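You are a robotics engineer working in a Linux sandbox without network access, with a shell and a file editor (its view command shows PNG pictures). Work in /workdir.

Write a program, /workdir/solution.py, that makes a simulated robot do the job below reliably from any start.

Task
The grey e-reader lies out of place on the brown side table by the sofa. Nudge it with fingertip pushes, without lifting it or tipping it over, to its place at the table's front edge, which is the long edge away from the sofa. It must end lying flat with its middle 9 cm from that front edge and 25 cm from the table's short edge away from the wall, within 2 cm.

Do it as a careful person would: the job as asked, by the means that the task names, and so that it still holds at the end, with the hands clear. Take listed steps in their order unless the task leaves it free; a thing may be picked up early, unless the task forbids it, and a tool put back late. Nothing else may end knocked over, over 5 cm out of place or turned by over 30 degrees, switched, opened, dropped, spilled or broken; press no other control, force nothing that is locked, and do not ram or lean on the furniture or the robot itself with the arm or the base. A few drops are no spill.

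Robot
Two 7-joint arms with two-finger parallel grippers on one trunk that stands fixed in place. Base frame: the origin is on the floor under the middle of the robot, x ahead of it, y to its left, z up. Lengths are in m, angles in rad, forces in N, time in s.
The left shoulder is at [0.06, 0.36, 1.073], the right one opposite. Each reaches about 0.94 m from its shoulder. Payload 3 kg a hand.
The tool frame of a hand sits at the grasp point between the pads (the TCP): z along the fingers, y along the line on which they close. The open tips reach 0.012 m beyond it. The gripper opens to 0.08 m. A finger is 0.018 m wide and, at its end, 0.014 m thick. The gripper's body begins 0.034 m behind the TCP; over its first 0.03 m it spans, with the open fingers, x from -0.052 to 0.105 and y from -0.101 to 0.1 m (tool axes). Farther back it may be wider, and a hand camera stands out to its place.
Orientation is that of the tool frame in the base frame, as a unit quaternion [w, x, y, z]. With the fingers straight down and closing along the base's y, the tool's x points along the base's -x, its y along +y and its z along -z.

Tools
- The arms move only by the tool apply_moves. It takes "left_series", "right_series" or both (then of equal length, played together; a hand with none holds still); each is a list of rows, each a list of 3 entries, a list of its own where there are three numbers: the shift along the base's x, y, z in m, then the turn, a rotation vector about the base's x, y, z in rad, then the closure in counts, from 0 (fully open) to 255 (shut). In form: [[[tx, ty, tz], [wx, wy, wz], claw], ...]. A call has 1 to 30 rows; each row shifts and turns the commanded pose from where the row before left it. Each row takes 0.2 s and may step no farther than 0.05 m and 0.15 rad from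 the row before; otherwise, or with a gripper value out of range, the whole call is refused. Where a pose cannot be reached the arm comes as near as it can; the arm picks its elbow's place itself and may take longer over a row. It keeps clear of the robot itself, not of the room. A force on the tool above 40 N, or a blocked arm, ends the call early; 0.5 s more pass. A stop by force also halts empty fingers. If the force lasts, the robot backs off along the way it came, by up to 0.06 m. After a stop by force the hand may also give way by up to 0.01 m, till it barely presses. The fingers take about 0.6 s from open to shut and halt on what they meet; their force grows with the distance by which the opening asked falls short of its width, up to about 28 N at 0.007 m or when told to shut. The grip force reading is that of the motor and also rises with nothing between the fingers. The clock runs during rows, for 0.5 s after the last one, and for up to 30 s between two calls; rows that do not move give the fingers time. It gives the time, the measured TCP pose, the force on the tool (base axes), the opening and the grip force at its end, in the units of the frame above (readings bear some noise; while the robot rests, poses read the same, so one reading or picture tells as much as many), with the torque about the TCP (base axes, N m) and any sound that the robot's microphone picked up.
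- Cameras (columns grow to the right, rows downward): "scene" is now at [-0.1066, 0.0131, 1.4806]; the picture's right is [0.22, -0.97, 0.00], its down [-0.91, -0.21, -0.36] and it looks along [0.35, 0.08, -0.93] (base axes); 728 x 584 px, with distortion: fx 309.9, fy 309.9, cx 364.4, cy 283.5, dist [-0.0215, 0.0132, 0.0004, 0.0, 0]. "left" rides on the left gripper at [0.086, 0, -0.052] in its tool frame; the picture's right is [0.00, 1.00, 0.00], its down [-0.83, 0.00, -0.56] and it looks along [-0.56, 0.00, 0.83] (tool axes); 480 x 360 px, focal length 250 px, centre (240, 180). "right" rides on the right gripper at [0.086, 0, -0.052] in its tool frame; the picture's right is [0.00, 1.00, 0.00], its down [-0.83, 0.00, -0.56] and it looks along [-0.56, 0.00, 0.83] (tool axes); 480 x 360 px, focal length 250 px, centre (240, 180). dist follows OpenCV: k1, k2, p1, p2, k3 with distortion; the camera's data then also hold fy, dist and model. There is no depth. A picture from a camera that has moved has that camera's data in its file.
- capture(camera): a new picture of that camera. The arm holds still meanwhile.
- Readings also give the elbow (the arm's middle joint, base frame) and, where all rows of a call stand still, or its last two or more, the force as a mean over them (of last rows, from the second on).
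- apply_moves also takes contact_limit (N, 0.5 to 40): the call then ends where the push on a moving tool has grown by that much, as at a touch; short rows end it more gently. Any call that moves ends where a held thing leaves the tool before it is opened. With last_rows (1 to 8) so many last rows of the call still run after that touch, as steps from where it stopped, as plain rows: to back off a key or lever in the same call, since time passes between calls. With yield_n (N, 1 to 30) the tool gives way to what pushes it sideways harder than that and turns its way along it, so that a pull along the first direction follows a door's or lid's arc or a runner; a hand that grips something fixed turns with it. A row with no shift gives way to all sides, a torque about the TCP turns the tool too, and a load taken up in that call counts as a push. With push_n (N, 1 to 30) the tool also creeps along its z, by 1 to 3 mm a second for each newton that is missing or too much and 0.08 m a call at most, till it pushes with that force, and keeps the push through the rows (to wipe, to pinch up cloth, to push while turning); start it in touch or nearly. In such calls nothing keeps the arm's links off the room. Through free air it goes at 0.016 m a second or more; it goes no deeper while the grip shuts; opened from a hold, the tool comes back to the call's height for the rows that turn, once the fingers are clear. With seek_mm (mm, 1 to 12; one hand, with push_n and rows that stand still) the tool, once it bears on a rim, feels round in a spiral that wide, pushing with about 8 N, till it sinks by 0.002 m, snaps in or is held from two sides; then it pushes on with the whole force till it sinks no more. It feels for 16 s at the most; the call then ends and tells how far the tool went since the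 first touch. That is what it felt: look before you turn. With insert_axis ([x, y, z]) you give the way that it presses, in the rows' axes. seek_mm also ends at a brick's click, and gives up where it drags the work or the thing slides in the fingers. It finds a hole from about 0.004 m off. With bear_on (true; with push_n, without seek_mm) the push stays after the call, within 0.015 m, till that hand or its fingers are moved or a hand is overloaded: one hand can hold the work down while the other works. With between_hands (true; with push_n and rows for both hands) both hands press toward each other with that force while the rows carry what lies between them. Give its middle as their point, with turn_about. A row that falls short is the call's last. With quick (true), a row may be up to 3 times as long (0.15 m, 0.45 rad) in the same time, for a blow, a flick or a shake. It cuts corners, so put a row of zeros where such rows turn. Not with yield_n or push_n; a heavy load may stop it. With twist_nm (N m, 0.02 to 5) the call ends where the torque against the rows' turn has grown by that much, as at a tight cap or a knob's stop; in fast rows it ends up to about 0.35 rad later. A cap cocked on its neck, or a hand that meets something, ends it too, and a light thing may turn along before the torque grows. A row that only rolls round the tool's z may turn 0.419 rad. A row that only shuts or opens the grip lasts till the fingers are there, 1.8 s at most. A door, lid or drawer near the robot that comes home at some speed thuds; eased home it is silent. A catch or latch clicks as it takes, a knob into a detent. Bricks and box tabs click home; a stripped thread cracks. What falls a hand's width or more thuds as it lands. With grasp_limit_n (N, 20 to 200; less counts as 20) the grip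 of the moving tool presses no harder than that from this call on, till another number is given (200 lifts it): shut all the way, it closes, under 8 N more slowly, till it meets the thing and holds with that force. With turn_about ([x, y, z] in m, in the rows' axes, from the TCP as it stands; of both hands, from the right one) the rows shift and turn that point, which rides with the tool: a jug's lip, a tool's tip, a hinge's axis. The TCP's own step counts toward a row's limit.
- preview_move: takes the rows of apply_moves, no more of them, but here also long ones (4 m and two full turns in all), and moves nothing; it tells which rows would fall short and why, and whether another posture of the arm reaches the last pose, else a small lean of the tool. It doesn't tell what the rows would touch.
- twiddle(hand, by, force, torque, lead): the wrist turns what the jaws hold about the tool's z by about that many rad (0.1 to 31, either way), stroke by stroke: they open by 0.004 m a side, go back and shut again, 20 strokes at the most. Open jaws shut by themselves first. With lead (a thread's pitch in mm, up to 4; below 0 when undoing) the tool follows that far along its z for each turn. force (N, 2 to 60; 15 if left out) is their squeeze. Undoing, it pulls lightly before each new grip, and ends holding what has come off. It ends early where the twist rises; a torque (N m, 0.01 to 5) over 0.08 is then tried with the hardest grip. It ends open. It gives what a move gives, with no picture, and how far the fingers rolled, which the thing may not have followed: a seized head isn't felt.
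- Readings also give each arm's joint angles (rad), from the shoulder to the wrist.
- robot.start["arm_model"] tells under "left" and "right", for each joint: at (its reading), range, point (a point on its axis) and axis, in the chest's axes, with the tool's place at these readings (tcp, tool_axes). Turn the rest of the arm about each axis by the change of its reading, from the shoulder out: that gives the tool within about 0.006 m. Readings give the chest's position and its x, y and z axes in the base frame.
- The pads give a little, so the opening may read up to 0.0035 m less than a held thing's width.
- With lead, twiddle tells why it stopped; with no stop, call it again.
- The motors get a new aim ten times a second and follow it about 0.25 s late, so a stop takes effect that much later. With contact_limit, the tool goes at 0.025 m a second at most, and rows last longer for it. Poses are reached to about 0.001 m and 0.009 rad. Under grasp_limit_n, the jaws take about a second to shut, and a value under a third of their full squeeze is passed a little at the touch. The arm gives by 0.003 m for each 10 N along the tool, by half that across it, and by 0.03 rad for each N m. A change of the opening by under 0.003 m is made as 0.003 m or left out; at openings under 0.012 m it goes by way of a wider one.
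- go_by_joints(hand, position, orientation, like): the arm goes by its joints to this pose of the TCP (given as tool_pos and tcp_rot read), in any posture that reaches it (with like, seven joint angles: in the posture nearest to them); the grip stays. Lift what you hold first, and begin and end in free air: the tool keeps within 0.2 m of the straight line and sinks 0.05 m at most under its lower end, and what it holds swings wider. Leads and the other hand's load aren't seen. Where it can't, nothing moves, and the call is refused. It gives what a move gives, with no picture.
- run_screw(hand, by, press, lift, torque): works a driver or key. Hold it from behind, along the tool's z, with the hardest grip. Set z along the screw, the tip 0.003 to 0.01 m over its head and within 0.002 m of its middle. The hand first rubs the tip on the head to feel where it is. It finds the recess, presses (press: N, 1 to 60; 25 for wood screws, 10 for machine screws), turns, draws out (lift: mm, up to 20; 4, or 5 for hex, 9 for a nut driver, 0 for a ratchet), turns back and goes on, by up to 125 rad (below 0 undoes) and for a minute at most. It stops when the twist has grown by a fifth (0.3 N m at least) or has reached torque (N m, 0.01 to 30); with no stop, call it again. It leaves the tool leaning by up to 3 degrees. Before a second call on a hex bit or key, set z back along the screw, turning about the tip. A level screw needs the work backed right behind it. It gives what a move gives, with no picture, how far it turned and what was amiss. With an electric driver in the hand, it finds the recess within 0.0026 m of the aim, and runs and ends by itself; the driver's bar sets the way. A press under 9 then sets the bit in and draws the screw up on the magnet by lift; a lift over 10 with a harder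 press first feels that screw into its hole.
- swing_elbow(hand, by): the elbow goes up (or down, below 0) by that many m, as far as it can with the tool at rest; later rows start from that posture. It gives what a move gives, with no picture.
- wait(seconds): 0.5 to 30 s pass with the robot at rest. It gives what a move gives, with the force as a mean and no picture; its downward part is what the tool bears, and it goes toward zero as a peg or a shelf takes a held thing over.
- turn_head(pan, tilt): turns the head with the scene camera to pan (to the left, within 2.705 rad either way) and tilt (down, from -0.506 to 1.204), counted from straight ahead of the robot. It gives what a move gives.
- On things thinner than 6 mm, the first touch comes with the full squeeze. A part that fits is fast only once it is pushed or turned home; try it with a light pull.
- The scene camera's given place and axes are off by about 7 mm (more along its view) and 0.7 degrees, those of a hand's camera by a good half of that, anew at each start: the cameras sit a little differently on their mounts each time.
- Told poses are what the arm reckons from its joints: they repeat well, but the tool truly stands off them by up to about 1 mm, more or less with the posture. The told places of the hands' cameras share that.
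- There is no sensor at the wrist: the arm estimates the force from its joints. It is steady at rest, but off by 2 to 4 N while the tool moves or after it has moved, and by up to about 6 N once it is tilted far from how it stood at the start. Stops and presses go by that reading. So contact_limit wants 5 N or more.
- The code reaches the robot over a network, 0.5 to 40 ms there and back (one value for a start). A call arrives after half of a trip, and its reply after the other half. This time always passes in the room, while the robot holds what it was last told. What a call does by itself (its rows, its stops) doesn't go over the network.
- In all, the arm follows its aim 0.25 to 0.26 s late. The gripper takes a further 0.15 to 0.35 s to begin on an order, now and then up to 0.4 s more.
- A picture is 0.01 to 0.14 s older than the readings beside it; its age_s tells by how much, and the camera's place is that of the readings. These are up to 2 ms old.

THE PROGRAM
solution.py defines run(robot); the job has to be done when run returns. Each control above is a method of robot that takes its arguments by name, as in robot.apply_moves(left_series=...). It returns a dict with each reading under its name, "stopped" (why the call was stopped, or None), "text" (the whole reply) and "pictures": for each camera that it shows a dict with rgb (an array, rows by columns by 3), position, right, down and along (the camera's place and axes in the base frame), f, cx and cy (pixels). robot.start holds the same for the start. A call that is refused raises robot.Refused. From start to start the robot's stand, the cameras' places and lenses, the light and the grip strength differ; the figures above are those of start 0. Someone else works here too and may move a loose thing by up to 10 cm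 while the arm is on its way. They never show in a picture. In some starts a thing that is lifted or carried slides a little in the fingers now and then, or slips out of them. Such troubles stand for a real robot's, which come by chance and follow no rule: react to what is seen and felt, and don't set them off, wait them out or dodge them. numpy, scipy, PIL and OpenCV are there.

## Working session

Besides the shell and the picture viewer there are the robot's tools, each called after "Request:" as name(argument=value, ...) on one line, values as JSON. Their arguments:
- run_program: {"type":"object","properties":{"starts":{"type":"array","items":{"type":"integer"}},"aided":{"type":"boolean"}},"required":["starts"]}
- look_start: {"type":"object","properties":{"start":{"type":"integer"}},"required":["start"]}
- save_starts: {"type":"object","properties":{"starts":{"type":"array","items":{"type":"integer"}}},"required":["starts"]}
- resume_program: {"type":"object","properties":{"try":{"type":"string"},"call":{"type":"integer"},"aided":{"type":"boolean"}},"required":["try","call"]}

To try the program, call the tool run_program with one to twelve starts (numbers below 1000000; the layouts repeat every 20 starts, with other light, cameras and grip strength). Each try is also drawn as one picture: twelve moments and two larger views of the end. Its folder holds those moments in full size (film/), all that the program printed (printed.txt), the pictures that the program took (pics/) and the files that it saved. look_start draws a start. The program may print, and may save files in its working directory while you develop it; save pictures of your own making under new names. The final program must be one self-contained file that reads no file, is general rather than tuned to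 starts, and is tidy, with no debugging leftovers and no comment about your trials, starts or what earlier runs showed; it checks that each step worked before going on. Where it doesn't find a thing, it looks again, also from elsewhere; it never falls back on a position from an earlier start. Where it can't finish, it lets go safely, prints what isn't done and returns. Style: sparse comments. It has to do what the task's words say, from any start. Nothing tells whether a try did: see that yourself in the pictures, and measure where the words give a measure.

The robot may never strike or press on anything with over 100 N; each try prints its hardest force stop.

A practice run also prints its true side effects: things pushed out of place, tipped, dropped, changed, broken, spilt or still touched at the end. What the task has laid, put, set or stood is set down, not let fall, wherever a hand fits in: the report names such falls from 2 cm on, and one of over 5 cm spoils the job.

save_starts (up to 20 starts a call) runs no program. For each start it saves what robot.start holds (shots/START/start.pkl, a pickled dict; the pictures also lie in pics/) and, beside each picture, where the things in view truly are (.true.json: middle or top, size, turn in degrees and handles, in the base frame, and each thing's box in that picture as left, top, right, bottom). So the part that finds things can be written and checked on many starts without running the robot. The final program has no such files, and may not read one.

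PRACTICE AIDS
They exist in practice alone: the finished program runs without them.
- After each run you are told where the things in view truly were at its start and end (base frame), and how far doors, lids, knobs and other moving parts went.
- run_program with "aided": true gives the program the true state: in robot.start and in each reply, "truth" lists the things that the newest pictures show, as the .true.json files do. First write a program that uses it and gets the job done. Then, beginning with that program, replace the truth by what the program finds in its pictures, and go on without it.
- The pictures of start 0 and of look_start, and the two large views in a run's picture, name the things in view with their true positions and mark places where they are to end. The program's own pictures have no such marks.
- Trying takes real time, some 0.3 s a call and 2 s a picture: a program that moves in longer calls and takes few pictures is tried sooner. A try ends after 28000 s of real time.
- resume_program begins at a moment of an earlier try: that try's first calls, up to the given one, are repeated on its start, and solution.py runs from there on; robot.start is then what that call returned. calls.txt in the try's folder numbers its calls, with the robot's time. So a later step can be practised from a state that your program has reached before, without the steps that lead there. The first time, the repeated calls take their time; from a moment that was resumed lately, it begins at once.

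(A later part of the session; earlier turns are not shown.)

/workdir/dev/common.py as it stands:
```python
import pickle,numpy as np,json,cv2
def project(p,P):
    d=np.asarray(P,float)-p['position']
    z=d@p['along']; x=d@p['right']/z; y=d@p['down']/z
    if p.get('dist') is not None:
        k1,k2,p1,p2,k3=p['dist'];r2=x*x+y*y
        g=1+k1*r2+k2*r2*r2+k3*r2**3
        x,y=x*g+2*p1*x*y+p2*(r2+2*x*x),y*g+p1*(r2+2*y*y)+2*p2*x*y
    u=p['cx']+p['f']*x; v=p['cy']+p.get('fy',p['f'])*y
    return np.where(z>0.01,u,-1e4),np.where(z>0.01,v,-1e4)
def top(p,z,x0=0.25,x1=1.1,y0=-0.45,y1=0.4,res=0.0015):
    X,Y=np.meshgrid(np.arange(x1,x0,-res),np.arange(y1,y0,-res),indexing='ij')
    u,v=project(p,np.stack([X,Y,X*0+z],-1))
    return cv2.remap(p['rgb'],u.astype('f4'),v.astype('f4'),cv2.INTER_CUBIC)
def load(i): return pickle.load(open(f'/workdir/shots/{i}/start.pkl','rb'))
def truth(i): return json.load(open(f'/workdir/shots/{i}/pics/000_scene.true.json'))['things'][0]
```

Request:
run_program(starts=[1,2,3,4,5,6,7,8,9,10,11,12], aided=true)

```text
start 1: the program ran to its end; ended at 31 s after 25 calls; force stops 0; side effects: none; picture: runs/004_start1/film.png
truly, at the start (base frame, m): e-reader middle [0.651, -0.014, 0.554], turned -110.0 degrees
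truly, at the end (base frame, m): e-reader middle [0.63, 0.065, 0.554], turned -109.0 degrees
start reader ([0.651, -0.014, 0.554], -110.0) clock 0.0
touch 0.5624 [0.5, 0.6, 0.5]
push right[ 0.65 -0.    0.57] reader ([0.63, 0.065, 0.554], -109.0) clock 26.4
dev 40.0 err n,t [-0.0011 -0.0105]

start 2: the program ran to its end; ended at 35 s after 29 calls; force stops 2, the hardest at 42 N; side effects: none; picture: runs/004_start2/film.png
truly, at the start (base frame, m): e-reader middle [0.615, 0.021, 0.554], turned -110.0 degrees
truly, at the end (base frame, m): e-reader middle [0.655, -0.053, 0.554], turned -110.0 degrees
start reader ([0.615, 0.021, 0.554], -110.0) clock 0.0
move right[ 0.64 -0.07  0.59] reader ([0.646, -0.036, 0.554], -110.0) clock 18.8
move right[ 0.64 -0.07  0.72] reader ([0.655, -0.053, 0.554], -110.0) clock 20.1
move right [ 0.6762 -0.1395  0.59  ] -> [0.6769, -0.1383, 0.606] stopped in row 4 (right hand): the force on the tool passed its limit at 42 N (the readings are from after the stop); the commanded pose is now the measured one
move right [ 0.6762 -0.1395  0.572 ] -> [0.6773, -0.1385, 0.6057] stopped in row 1 (right hand): the force on the tool passed its limit at 40 N (the readings are from after the stop); the commanded pose is now the measured one
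touch 0.6054 [-1.7, 1.3, 0.3]
dev 40.0 err n,t [-0.0682 -0.0572]

start 3: the program ran to its end; ended at 31 s after 25 calls; force stops 0; side effects: none; picture: runs/004_start3/film.png
truly, at the start (base frame, m): e-reader middle [0.615, -0.049, 0.554], turned -110.0 degrees
truly, at the end (base frame, m): e-reader middle [0.592, 0.031, 0.554], turned -109.0 degrees
start reader ([0.615, -0.049, 0.554], -110.0) clock 0.0
touch 0.5622 [-0.1, 0.6, 0.6]
push right[ 0.61 -0.04  0.57] reader ([0.592, 0.031, 0.554], -109.0) clock 25.6
dev 40.0 err n,t [-0.0009 -0.0082]

start 4: the program ran to its end; ended at 37 s after 29 calls; force stops 0; side effects: none; picture: runs/004_start4/film.png
truly, at the start (base frame, m): e-reader middle [0.58, -0.085, 0.554], turned -110.0 degrees
truly, at the end (base frame, m): e-reader middle [0.628, 0.014, 0.554], turned -109.0 degrees
start reader ([0.58, -0.085, 0.554], -110.0) clock 0.0
move right[ 0.6  -0.17  0.59] reader ([0.645, -0.064, 0.554], -110.0) clock 19.2
touch 0.5623 [-0.1, -1.3, -0.3]
push right[ 0.64 -0.05  0.57] reader ([0.628, 0.014, 0.554], -109.0) clock 31.6
dev 40.0 err n,t [-0.0007 -0.0146]

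start 5: the program ran to its end; ended at 34 s after 29 calls; force stops 2, the hardest at 48 N; side effects: none; picture: runs/004_start5/film.png
truly, at the start (base frame, m): e-reader middle [0.651, -0.014, 0.554], turned -110.0 degrees
truly, at the end (base frame, m): e-reader middle [0.683, -0.098, 0.554], turned -109.0 degrees
start reader ([0.651, -0.014, 0.554], -110.0) clock 0.0
move right[ 0.66 -0.1   0.59] reader ([0.683, -0.098, 0.554], -109.0) clock 18.2
move right [ 0.7057 -0.1841  0.59  ] -> [0.7055, -0.1832, 0.6058] stopped in row 4 (right hand): the force on the tool passed its limit at 48 N (the readings are from after the stop); the commanded pose is now the measured one
move right [ 0.7057 -0.1841  0.572 ] -> [0.7062, -0.1832, 0.6052] stopped in row 1 (right hand): the force on the tool passed its limit at 40 N (the readings are from after the stop); the commanded pose is now the measured one
touch 0.6049 [-1.5, -1.2, 0.9]
dev 40.0 err n,t [-0.0682 -0.0572]

start 6: the program ran to its end; ended at 35 s after 29 calls; force stops 0; side effects: none; picture: runs/004_start6/film.png
truly, at the start (base frame, m): e-reader middle [0.615, 0.021, 0.554], turned -110.0 degrees
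truly, at the end (base frame, m): e-reader middle [0.675, 0.091, 0.554], turned -110.0 degrees
start reader ([0.615, 0.021, 0.554], -110.0) clock 0.0
move right[ 0.61 -0.06  0.59] reader ([0.66, 0.007, 0.554], -110.0) clock 17.5
move right[ 0.61 -0.06  0.72] reader ([0.669, 0.004, 0.554], -110.0) clock 18.8
touch 0.5629 [0.3, 2.6, -2.6]
push right[0.67 0.03 0.57] reader ([0.675, 0.091, 0.554], -110.0) clock 29.5
dev 20.0 err n,t [ 0.0002 -0.0063]

start 7: the program ran to its end; ended at 30 s after 25 calls; force stops 0; side effects: none; picture: runs/004_start7/film.png
truly, at the start (base frame, m): e-reader middle [0.615, -0.049, 0.554], turned -110.0 degrees
truly, at the end (base frame, m): e-reader middle [0.62, 0.038, 0.554], turned -110.0 degrees
start reader ([0.615, -0.049, 0.554], -110.0) clock 0.0
touch 0.5625 [-0.9, 0.3, -0.2]
push right[ 0.61 -0.02  0.57] reader ([0.62, 0.038, 0.554], -110.0) clock 24.8
dev 20.0 err n,t [-0.0002 -0.0054]

start 8: the program ran to its end; ended at 32 s after 25 calls; force stops 0; side effects: none; picture: runs/004_start8/film.png
truly, at the start (base frame, m): e-reader middle [0.58, -0.085, 0.554], turned -110.0 degrees
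truly, at the end (base frame, m): e-reader middle [0.56, -0.006, 0.554], turned -109.0 degrees
truly, parts that move: lounge light switch turns from -10 (shut) to 10 (open) degrees: -10 at the start, -10 to -10 on the way, -10 at the end
start reader ([0.58, -0.085, 0.554], -110.0) clock 0.0
touch 0.5625 [0.6, 0.6, 2.0]
move right[ 0.61 -0.16  0.57] reader ([0.58, -0.084, 0.554], -110.0) clock 23.6
push right[ 0.58 -0.07  0.57] reader ([0.56, -0.006, 0.554], -109.0) clock 26.5
dev 40.0 err n,t [-0.0008 -0.0114]

start 9: the program ran to its end; ended at 34 s after 29 calls; force stops 1, the hardest at 40 N; side effects: none; picture: runs/004_start9/film.png
truly, at the start (base frame, m): e-reader middle [0.651, -0.014, 0.554], turned -110.0 degrees
truly, at the end (base frame, m): e-reader middle [0.629, 0.126, 0.554], turned -110.0 degrees
start reader ([0.651, -0.014, 0.554], -110.0) clock 0.0
move right[ 0.67 -0.1   0.59] reader ([0.63, 0.028, 0.554], -110.0) clock 16.6
move right[ 0.67 -0.1   0.72] reader ([0.625, 0.038, 0.554], -110.0) clock 18.1
touch 0.562 [-0.2, 0.3, -0.5]
push right[0.62 0.06 0.57] reader ([0.629, 0.126, 0.554], -110.0) clock 28.7
dev 20.0 err n,t [ 0.0004 -0.0041]

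start 10: the program ran to its end; ended at 34 s after 29 calls; force stops 3, the hardest at 40 N; side effects: none; picture: runs/004_start10/film.png
truly, at the start (base frame, m): e-reader middle [0.615, 0.021, 0.554], turned -110.0 degrees
truly, at the end (base frame, m): e-reader middle [0.682, -0.046, 0.554], turned -110.0 degrees
start reader ([0.615, 0.021, 0.554], -110.0) clock 0.0
move right[ 0.64 -0.07  0.59] reader ([0.648, -0.012, 0.554], -110.0) clock 17.0
move right[ 0.64 -0.07  0.72] reader ([0.682, -0.046, 0.554], -110.0) clock 18.3
move right [ 0.6769 -0.1229  0.59  ] -> [0.6761, -0.1244, 0.6049] stopped in row 4 (right hand): the force on the tool passed its limit at 40 N (the readings are from after the stop); the commanded pose is now the measured one
move right [ 0.6769 -0.1229  0.572 ] -> [0.6787, -0.1226, 0.6033] stopped in row 1 (right hand): the force on the tool passed its limit at 40 N (the readings are from after the stop); the commanded pose is now the measured one
touch 0.603 [-1.4, -0.9, 4.5]
move right [ 0.6817 -0.1097  0.606 ] -> [0.6768, -0.1225, 0.6068] stopped in row 2 (right hand): the force on the tool passed its limit at 40 N (the readings are from after the stop); the commanded pose is now the measured one
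dev 20.0 err n,t [-0.0836 -0.0304]

start 11: the program ran to its end; ended at 31 s after 25 calls; force stops 0; side effects: none; picture: runs/004_start11/film.png
truly, at the start (base frame, m): e-reader middle [0.615, -0.049, 0.554], turned -110.0 degrees
truly, at the end (base frame, m): e-reader middle [0.605, 0.037, 0.554], turned -109.0 degrees
start reader ([0.615, -0.049, 0.554], -110.0) clock 0.0
touch 0.5622 [0.5, 0.0, 0.0]
push right[ 0.61 -0.03  0.57] reader ([0.605, 0.037, 0.554], -109.0) clock 26.3
dev 29.999999999999996 err n,t [ 0.0003 -0.0057]

start 12: the program ran to its end; ended at 33 s after 29 calls; force stops 2, the hardest at 52 N; side effects: none; picture: runs/004_start12/film.png
truly, at the start (base frame, m): e-reader middle [0.651, -0.014, 0.554], turned -110.0 degrees
truly, at the end (base frame, m): e-reader middle [0.683, -0.095, 0.554], turned -109.0 degrees
start reader ([0.651, -0.014, 0.554], -110.0) clock 0.0
move right[ 0.67 -0.1   0.59] reader ([0.679, -0.085, 0.554], -109.0) clock 17.4
move right[ 0.67 -0.1   0.72] reader ([0.683, -0.095, 0.554], -109.0) clock 18.8
move right [ 0.7057 -0.1811  0.59  ] -> [0.707, -0.182, 0.6066] stopped in row 4 (right hand): the force on the tool passed its limit at 52 N (the readings are from after the stop); the commanded pose is now the measured one
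move right [ 0.7057 -0.1811  0.572 ] -> [0.708, -0.1819, 0.6063] stopped in row 1 (right hand): the force on the tool passed its limit at 40 N (the readings are from after the stop); the commanded pose is now the measured one
touch 0.6059 [-2.1, -0.2, 3.2]
dev 40.0 err n,t [-0.0682 -0.0572]
```

```bash
cd /workdir; cat runs/004_start9/calls.txt | tr '\n' ';'; echo; cat runs/004_start7/calls.txt | tr '\n' ';'; ls runs/004_start10/film
```

```text
1 1.4 s apply_moves;2 2.3 s apply_moves;3 3.8 s apply_moves;4 5.0 s apply_moves;5 5.0 s capture;6 7.6 s apply_moves;7 7.6 s capture;8 10.2 s apply_moves;9 12.5 s apply_moves;10 12.5 s capture;11 15.2 s apply_moves;12 15.3 s capture;13 16.6 s apply_moves;14 18.1 s apply_moves;15 19.2 s apply_moves;16 19.2 s capture;17 20.6 s apply_moves;18 21.3 s apply_moves;19 23.9 s apply_moves;20 24.6 s apply_moves;21 25.6 s apply_moves;22 28.7 s apply_moves;23 28.7 s capture;24 29.8 s apply_moves;25 31.2 s apply_moves;26 31.3 s capture;27 34.0 s apply_moves;28 34.0 s capture;29 34.0 s capture;
1 1.1 s apply_moves;2 2.2 s apply_moves;3 3.3 s apply_moves;4 4.6 s apply_moves;5 4.6 s capture;6 7.1 s apply_moves;7 7.1 s capture;8 9.7 s apply_moves;9 11.8 s apply_moves;10 11.8 s capture;11 14.6 s apply_moves;12 14.7 s capture;13 16.1 s apply_moves;14 16.8 s apply_moves;15 20.1 s apply_moves;16 21.0 s apply_moves;17 21.9 s apply_moves;18 24.8 s apply_moves;19 24.8 s capture;20 25.8 s apply_moves;21 27.1 s apply_moves;22 27.1 s capture;23 29.8 s apply_moves;24 29.8 s capture;25 29.8 s capture;00_0s.png
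01_6s.png
02_6s.png
03_6s.png
04_13s.png
05_18s.png
06_18s.png
07_24s.png
08_29s.png
09_34s.png
10_34s.png
11_34s.png
```

View /workdir/runs/004_start10/film.png

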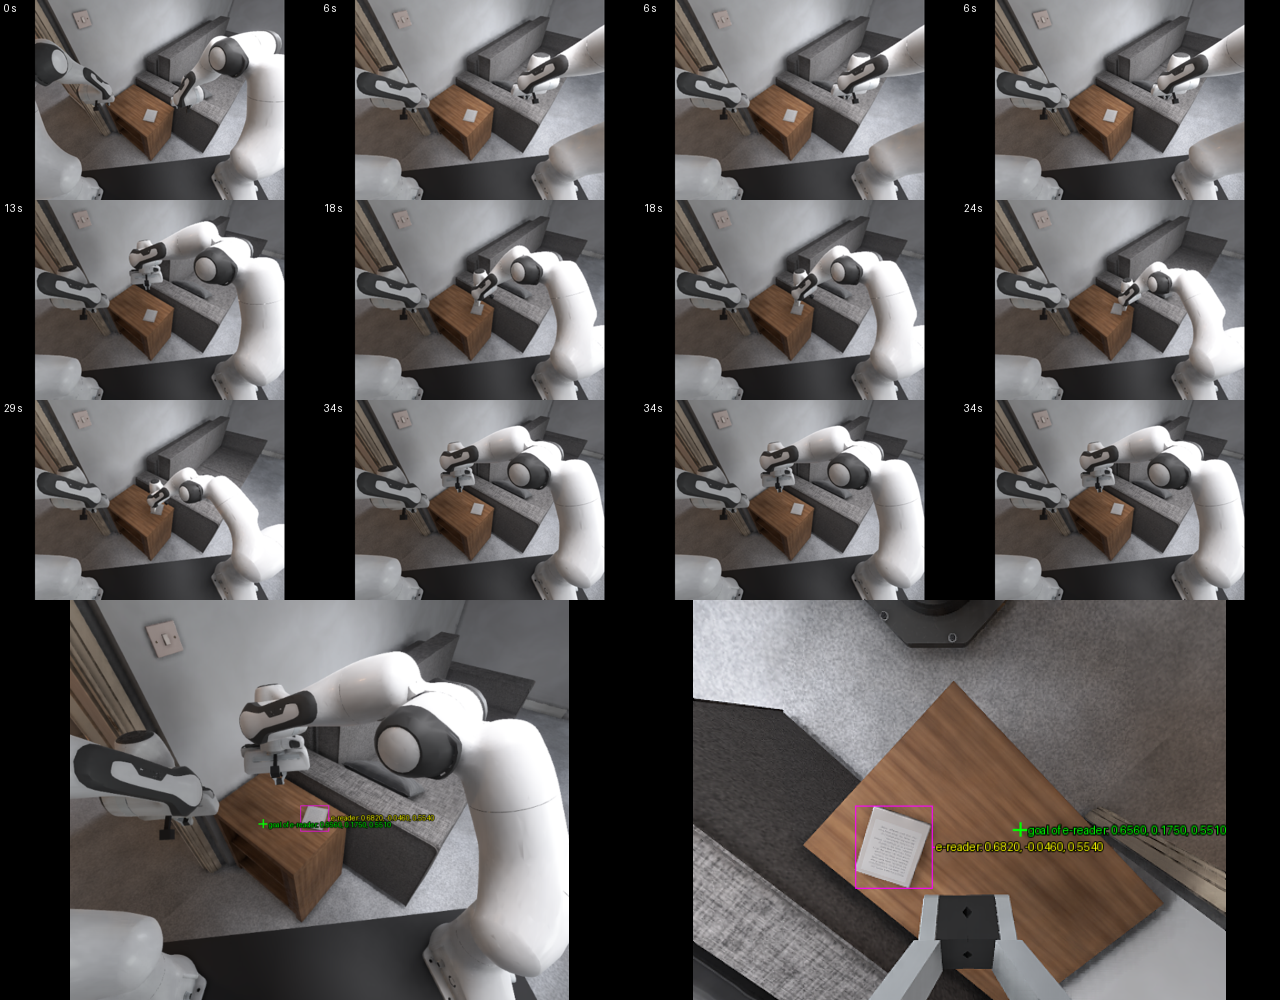

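```bash
cd /workdir; cat > solution.py <<'E'
import pickle
import numpy as np
from scipy.spatial.transform import Rotation as Rot

DOWN = Rot.from_matrix(np.diag([-1.0, 1.0, -1.0]))

def run(robot):
    st = {'r': robot.start, 'c': None}
    def pose(h):
        q = st['r'][h + '_tcp_rot']
        return np.array(st['r'][h + '_tool_pos']), Rot.from_quat([q[1], q[2], q[3], q[0]])
    def move(h, p, yaw=0.0, tilt=0.0, step=0.04, claw=255, tag=None, **kw):
        R = Rot.from_euler('z', yaw) * Rot.from_euler('y', tilt) * DOWN
        p0, R0 = pose(h)
        d = np.array(p) - p0
        w = (R * R0.inv()).as_rotvec()
        n = int(max(1, np.ceil(np.linalg.norm(d) / step), np.ceil(np.linalg.norm(w) / 0.12)))
        n = min(n, 30)
        st['r'] = robot.apply_moves(**{h + '_series': [[list(d / n), list(w / n), claw]] * n}, **kw)
        r = st['r']
        err = np.linalg.norm(np.array(r[h + '_tool_pos']) - p)
        if (err > 0.003 or r['stopped'] or tag):
            print(tag, h, np.round(p0, 4), np.round(p, 4), '->', r[h + '_tool_pos'], r[h + '_contact_force'], (r['stopped'] or '')[:90])
    s = pose('right')[0]
    yaw = np.radians(70)
    for k, (step, lim) in enumerate([(0.001, 6), (0.001, 6), (0.0006, 6), (0.0006, 6), (0.001, 5), (0.002, 6)]):
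        move('right', [s[0], s[1], 0.553], yaw, step=step, contact_limit=lim, tag='touch %s %s' % (step, lim))
        move('right', [s[0], s[1], 0.571], yaw)
    move('right', [s[0], s[1], 0.68], yaw)
    a = np.array([1, 1, 0]) / 2 ** .5; b = np.array([1, -1, 0]) / 2 ** .5
    O = np.array([0.692, 0.14, 0]) - 0.25 * a - 0.09 * b
    for deg, b0 in ((45, 0.27), (20, 0.27), (0, 0.28), (-20, 0.29), (-45, 0.32), (-70, 0.29)):
        p = O + 0.05 * a + b0 * b
        y = np.radians(deg)
        move('right', p - 0.02 * b + [0, 0, 0.68], y)
        move('right', p - 0.02 * b + [0, 0, 0.568], y, contact_limit=10)
        move('right', p + 0.06 * b + [0, 0, 0.568], y, step=0.002, contact_limit=7, tag='probe')
        q = pose('right')[0]
        print('yaw', deg, 'b', (q - O) @ b)
        move('right', q - 0.03 * b, y)
        move('right', q - 0.03 * b + [0, 0, 0.11], y)
E
```

```text
(no output)
```

Request:
resume_program(try="runs/004_start9", call=18, aided=true)

```text
start 9: the program ran to its end; ended at 124 s after 43 calls; force stops 1, the hardest at 40 N; side effects: none; picture: runs/005_start9/film.png
truly, at the start (base frame, m): e-reader middle [0.651, -0.014, 0.554], turned -110.0 degrees
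truly, at the end (base frame, m): e-reader middle [0.625, 0.038, 0.554], turned -110.0 degrees; cushion middle [0.952, -0.482, 0.542]
w 11 (right hand): the force on the tool changed by as much as was asked; the
touch 0.001 6 right [ 0.6194 -0.0396  0.5712] [ 0.6194 -0.0388  0.553 ] -> [0.6196, -0.0393, 0.562] [-0.2, 0.2, 0.4] stopped in row 12 (right hand): the force on the tool changed by as much as was asked; the
touch 0.0006 6 right [ 0.6189 -0.0394  0.571 ] [ 0.6194 -0.0388  0.553 ] -> [0.6194, -0.0389, 0.5622] [-0.7, 0.4, 1.2] stopped in row 19 (right hand): the force on the tool changed by as much as was asked; the
touch 0.0006 6 right [ 0.619 -0.039  0.57 ] [ 0.6194 -0.0388  0.553 ] -> [0.6191, -0.0388, 0.5621] [-0.9, -0.2, 0.8] stopped in row 19 (right hand): the force on the tool changed by as much as was asked; the
touch 0.001 5 right [ 0.6197 -0.0389  0.5707] [ 0.6194 -0.0388  0.553 ] -> [0.6195, -0.0388, 0.5619] [-0.3, -0.1, -0.5] stopped in row 12 (right hand): the force on the tool changed by as much as was asked; the
touch 0.002 6 right [ 0.6191 -0.0387  0.5708] [ 0.6194 -0.0388  0.553 ] -> [0.6182, -0.0382, 0.562] [-6.8, 0.5, 3.0] stopped in row 6 (right hand): the force on the tool passed its limit at 40 N (the reading
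probe right [ 0.6637 -0.1154  0.5688] [ 0.7203 -0.1711  0.568 ] -> [0.6911, -0.1425, 0.568] [-0.5, 1.3, 0.5] stopped in row 17 (right hand): the force on the tool changed by as much as was asked; the
yaw 45 b 0.2891212695821318
probe right [ 0.6636 -0.1151  0.5679] [ 0.7203 -0.1711  0.568 ] -> [0.6936, -0.1449, 0.5683] [-4.0, 0.9, -0.2] stopped in row 18 (right hand): the force on the tool changed by as much as was asked; the
yaw 20 b 0.2925860928099459
probe right [ 0.6707 -0.1215  0.568 ] [ 0.7274 -0.1782  0.568 ] -> [0.7041, -0.1546, 0.5679] [-0.7, -1.0, 1.4] stopped in row 20 (right hand): the force on the tool changed by as much as was asked; the
yaw 0 b 0.3068696497899141
probe right [ 0.6775 -0.1284  0.5683] [ 0.7344 -0.1853  0.568 ] -> [0.7211, -0.171, 0.5685] [1.3, -1.2, 0.7] stopped in row 25 (right hand): the force on the tool changed by as much as was asked; the
yaw -20 b 0.3304870162815448
probe right [ 0.6989 -0.151   0.5688] [ 0.7556 -0.2065  0.568 ] -> [0.7261, -0.176, 0.5689] [-0.5, 0.5, -0.8] stopped in row 16 (right hand): the force on the tool changed by as much as was asked; the
yaw -45 b 0.33755808409341026
probe right [ 0.6776 -0.1281  0.5683] [ 0.7344 -0.1853  0.568 ] -> [0.7227, -0.1728, 0.5681] [-1.3, 0.4, 0.6] stopped in row 25 (right hand): the force on the tool changed by as much as was asked; the
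yaw -70 b 0.3328911793375791
```

```bash
cd /workdir/dev; cat > g.py <<'E'
from common import *
rows=[];rows2=[]
for i in range(1,13):
    c0,log=pickle.load(open(f'../runs/004_start{i}/log.pkl','rb'))
    L=[l for l in log if l[0]=='survey']
    for l in (L[0],L[-1])[i%2:i%2+1]:
        im=l[2]['rgb']; f=np.log(cv2.GaussianBlur(im.astype('f4'),(0,0),0.8)+8)
        C=f[...,0]-f[...,2]
        rows.append(im[:,:,::-1]); rows2.append(cv2.applyColorMap(np.clip((C+0.2)*200,0,255).astype('u1'),cv2.COLORMAP_TURBO))
for n,r in (('t',rows),('t2',rows2)): cv2.imwrite(n+'.png',np.vstack([np.hstack(r[i:i+4]) for i in (0,4,8)]))
E
python3 g.py
```

```text
(no output)
```

View /workdir/dev/t.png

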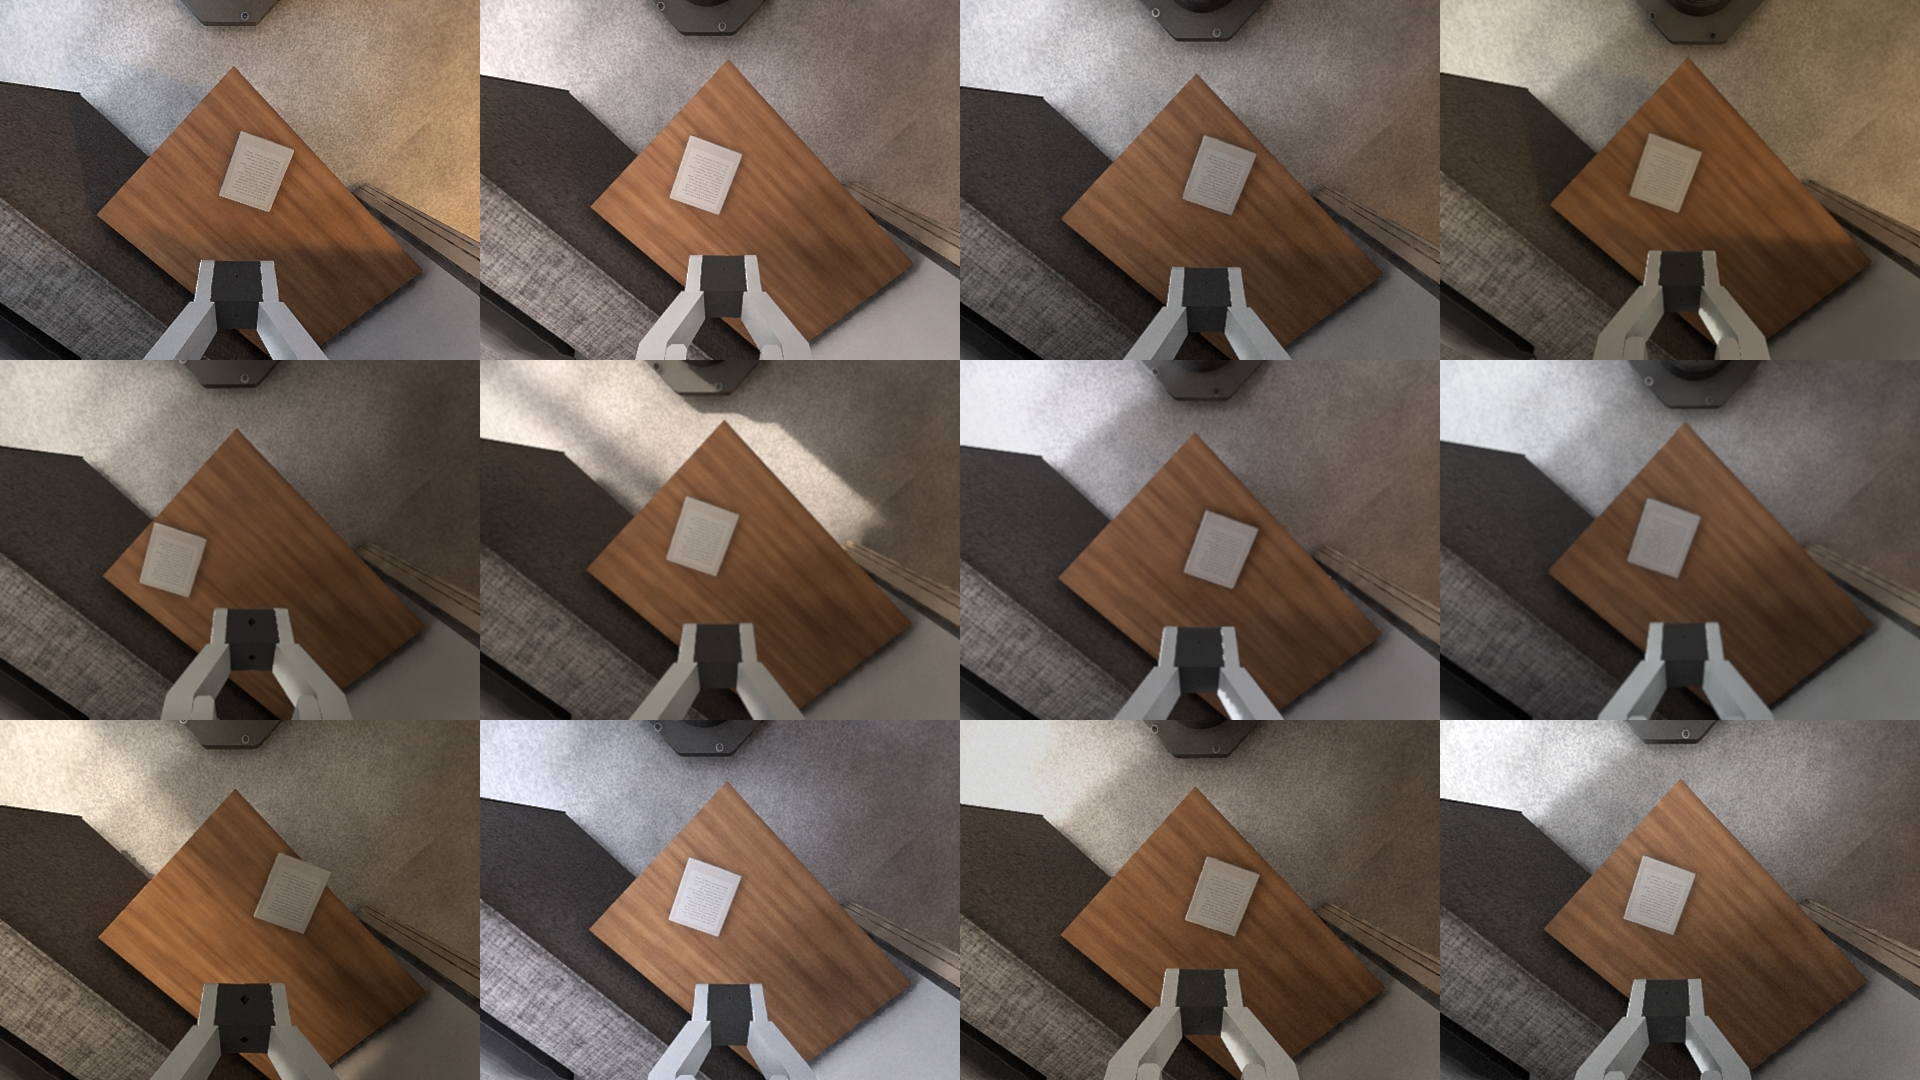

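View /workdir/dev/t2.png

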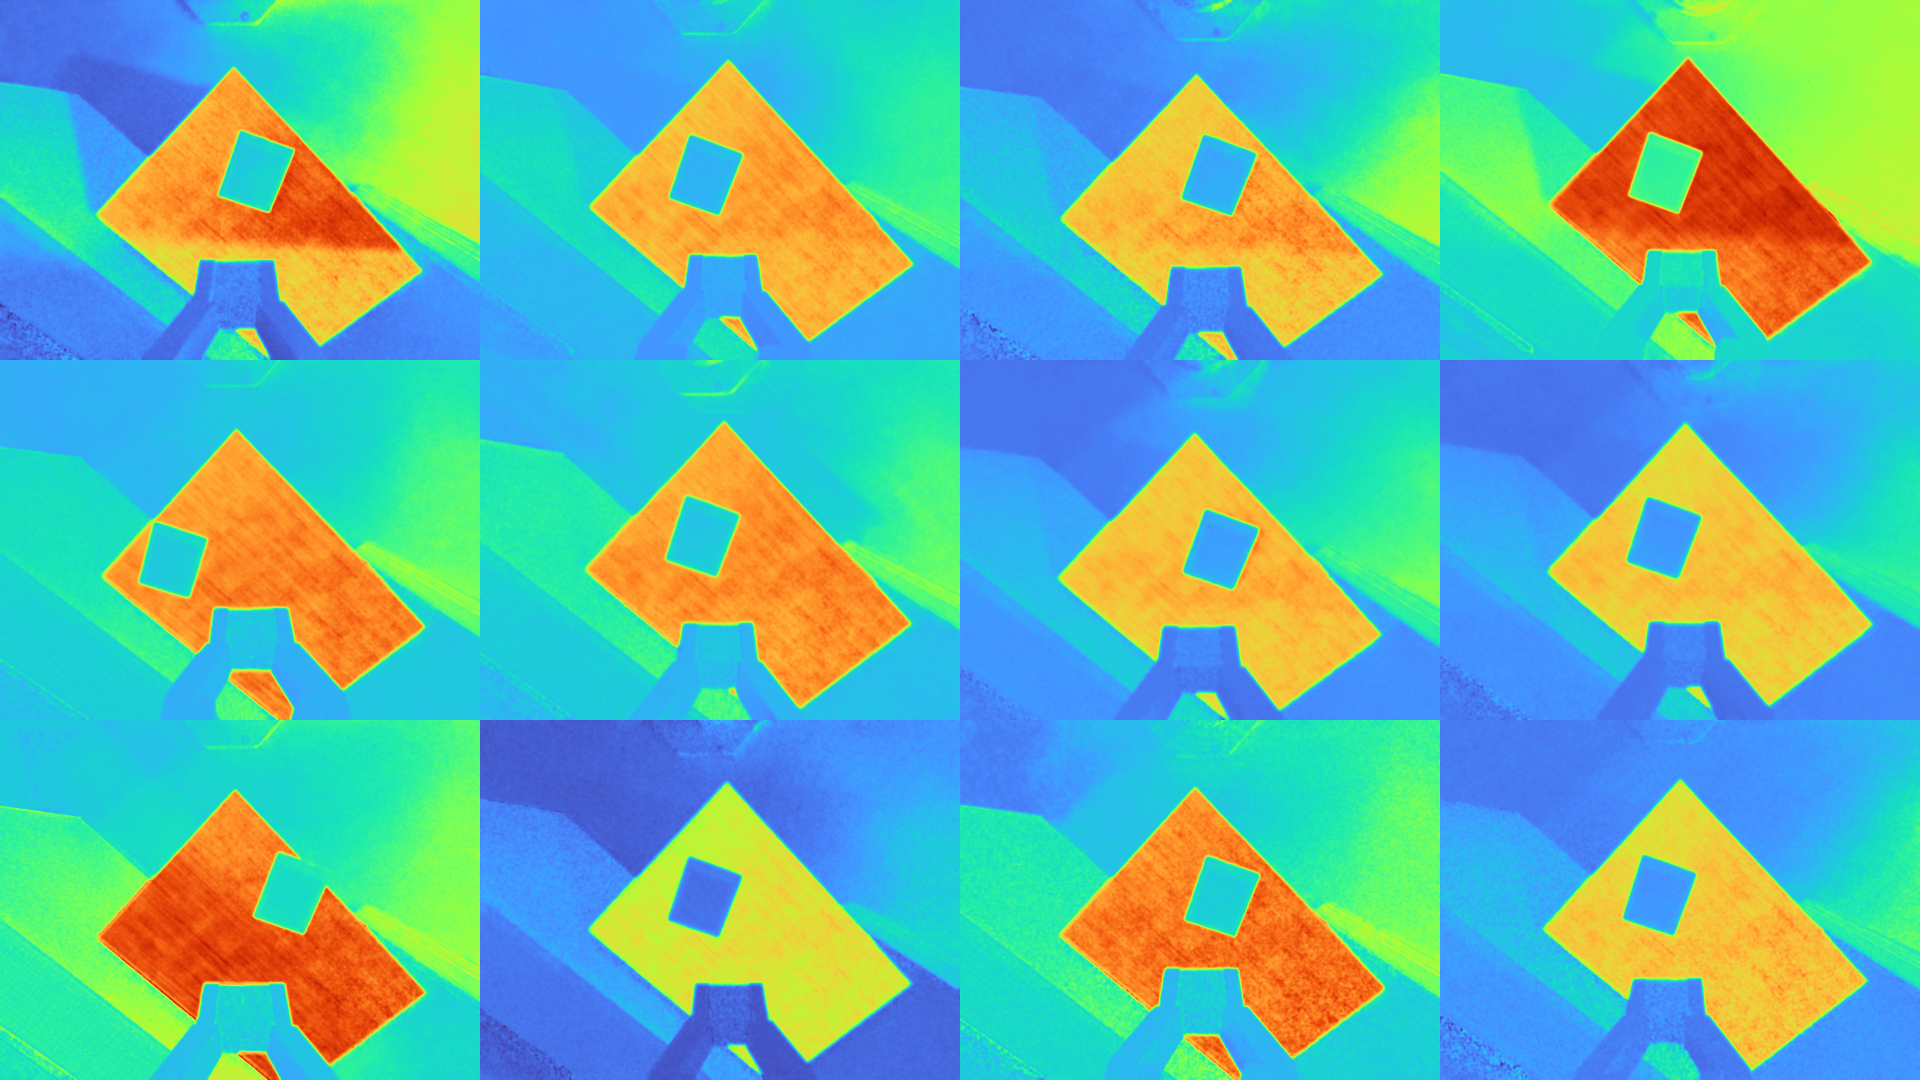

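```bash
cd /workdir/dev; cat > g.py <<'E'
from common import *
rows=[]
for i in range(1,13):
    c0,log=pickle.load(open(f'../runs/004_start{i}/log.pkl','rb'))
    L=[l for l in log if l[1]!='scene']
    for l in (L[0],L[-3]):
        im=l[2]['rgb'][230:330,180:300,::-1]
        rows.append(cv2.resize(im,None,fx=2.6,fy=2.6,interpolation=cv2.INTER_CUBIC))
cv2.imwrite('t.png',np.vstack([np.hstack(rows[i:i+6]) for i in (0,6,12,18)]))
E
python3 g.py
```

```text
(no output)
```

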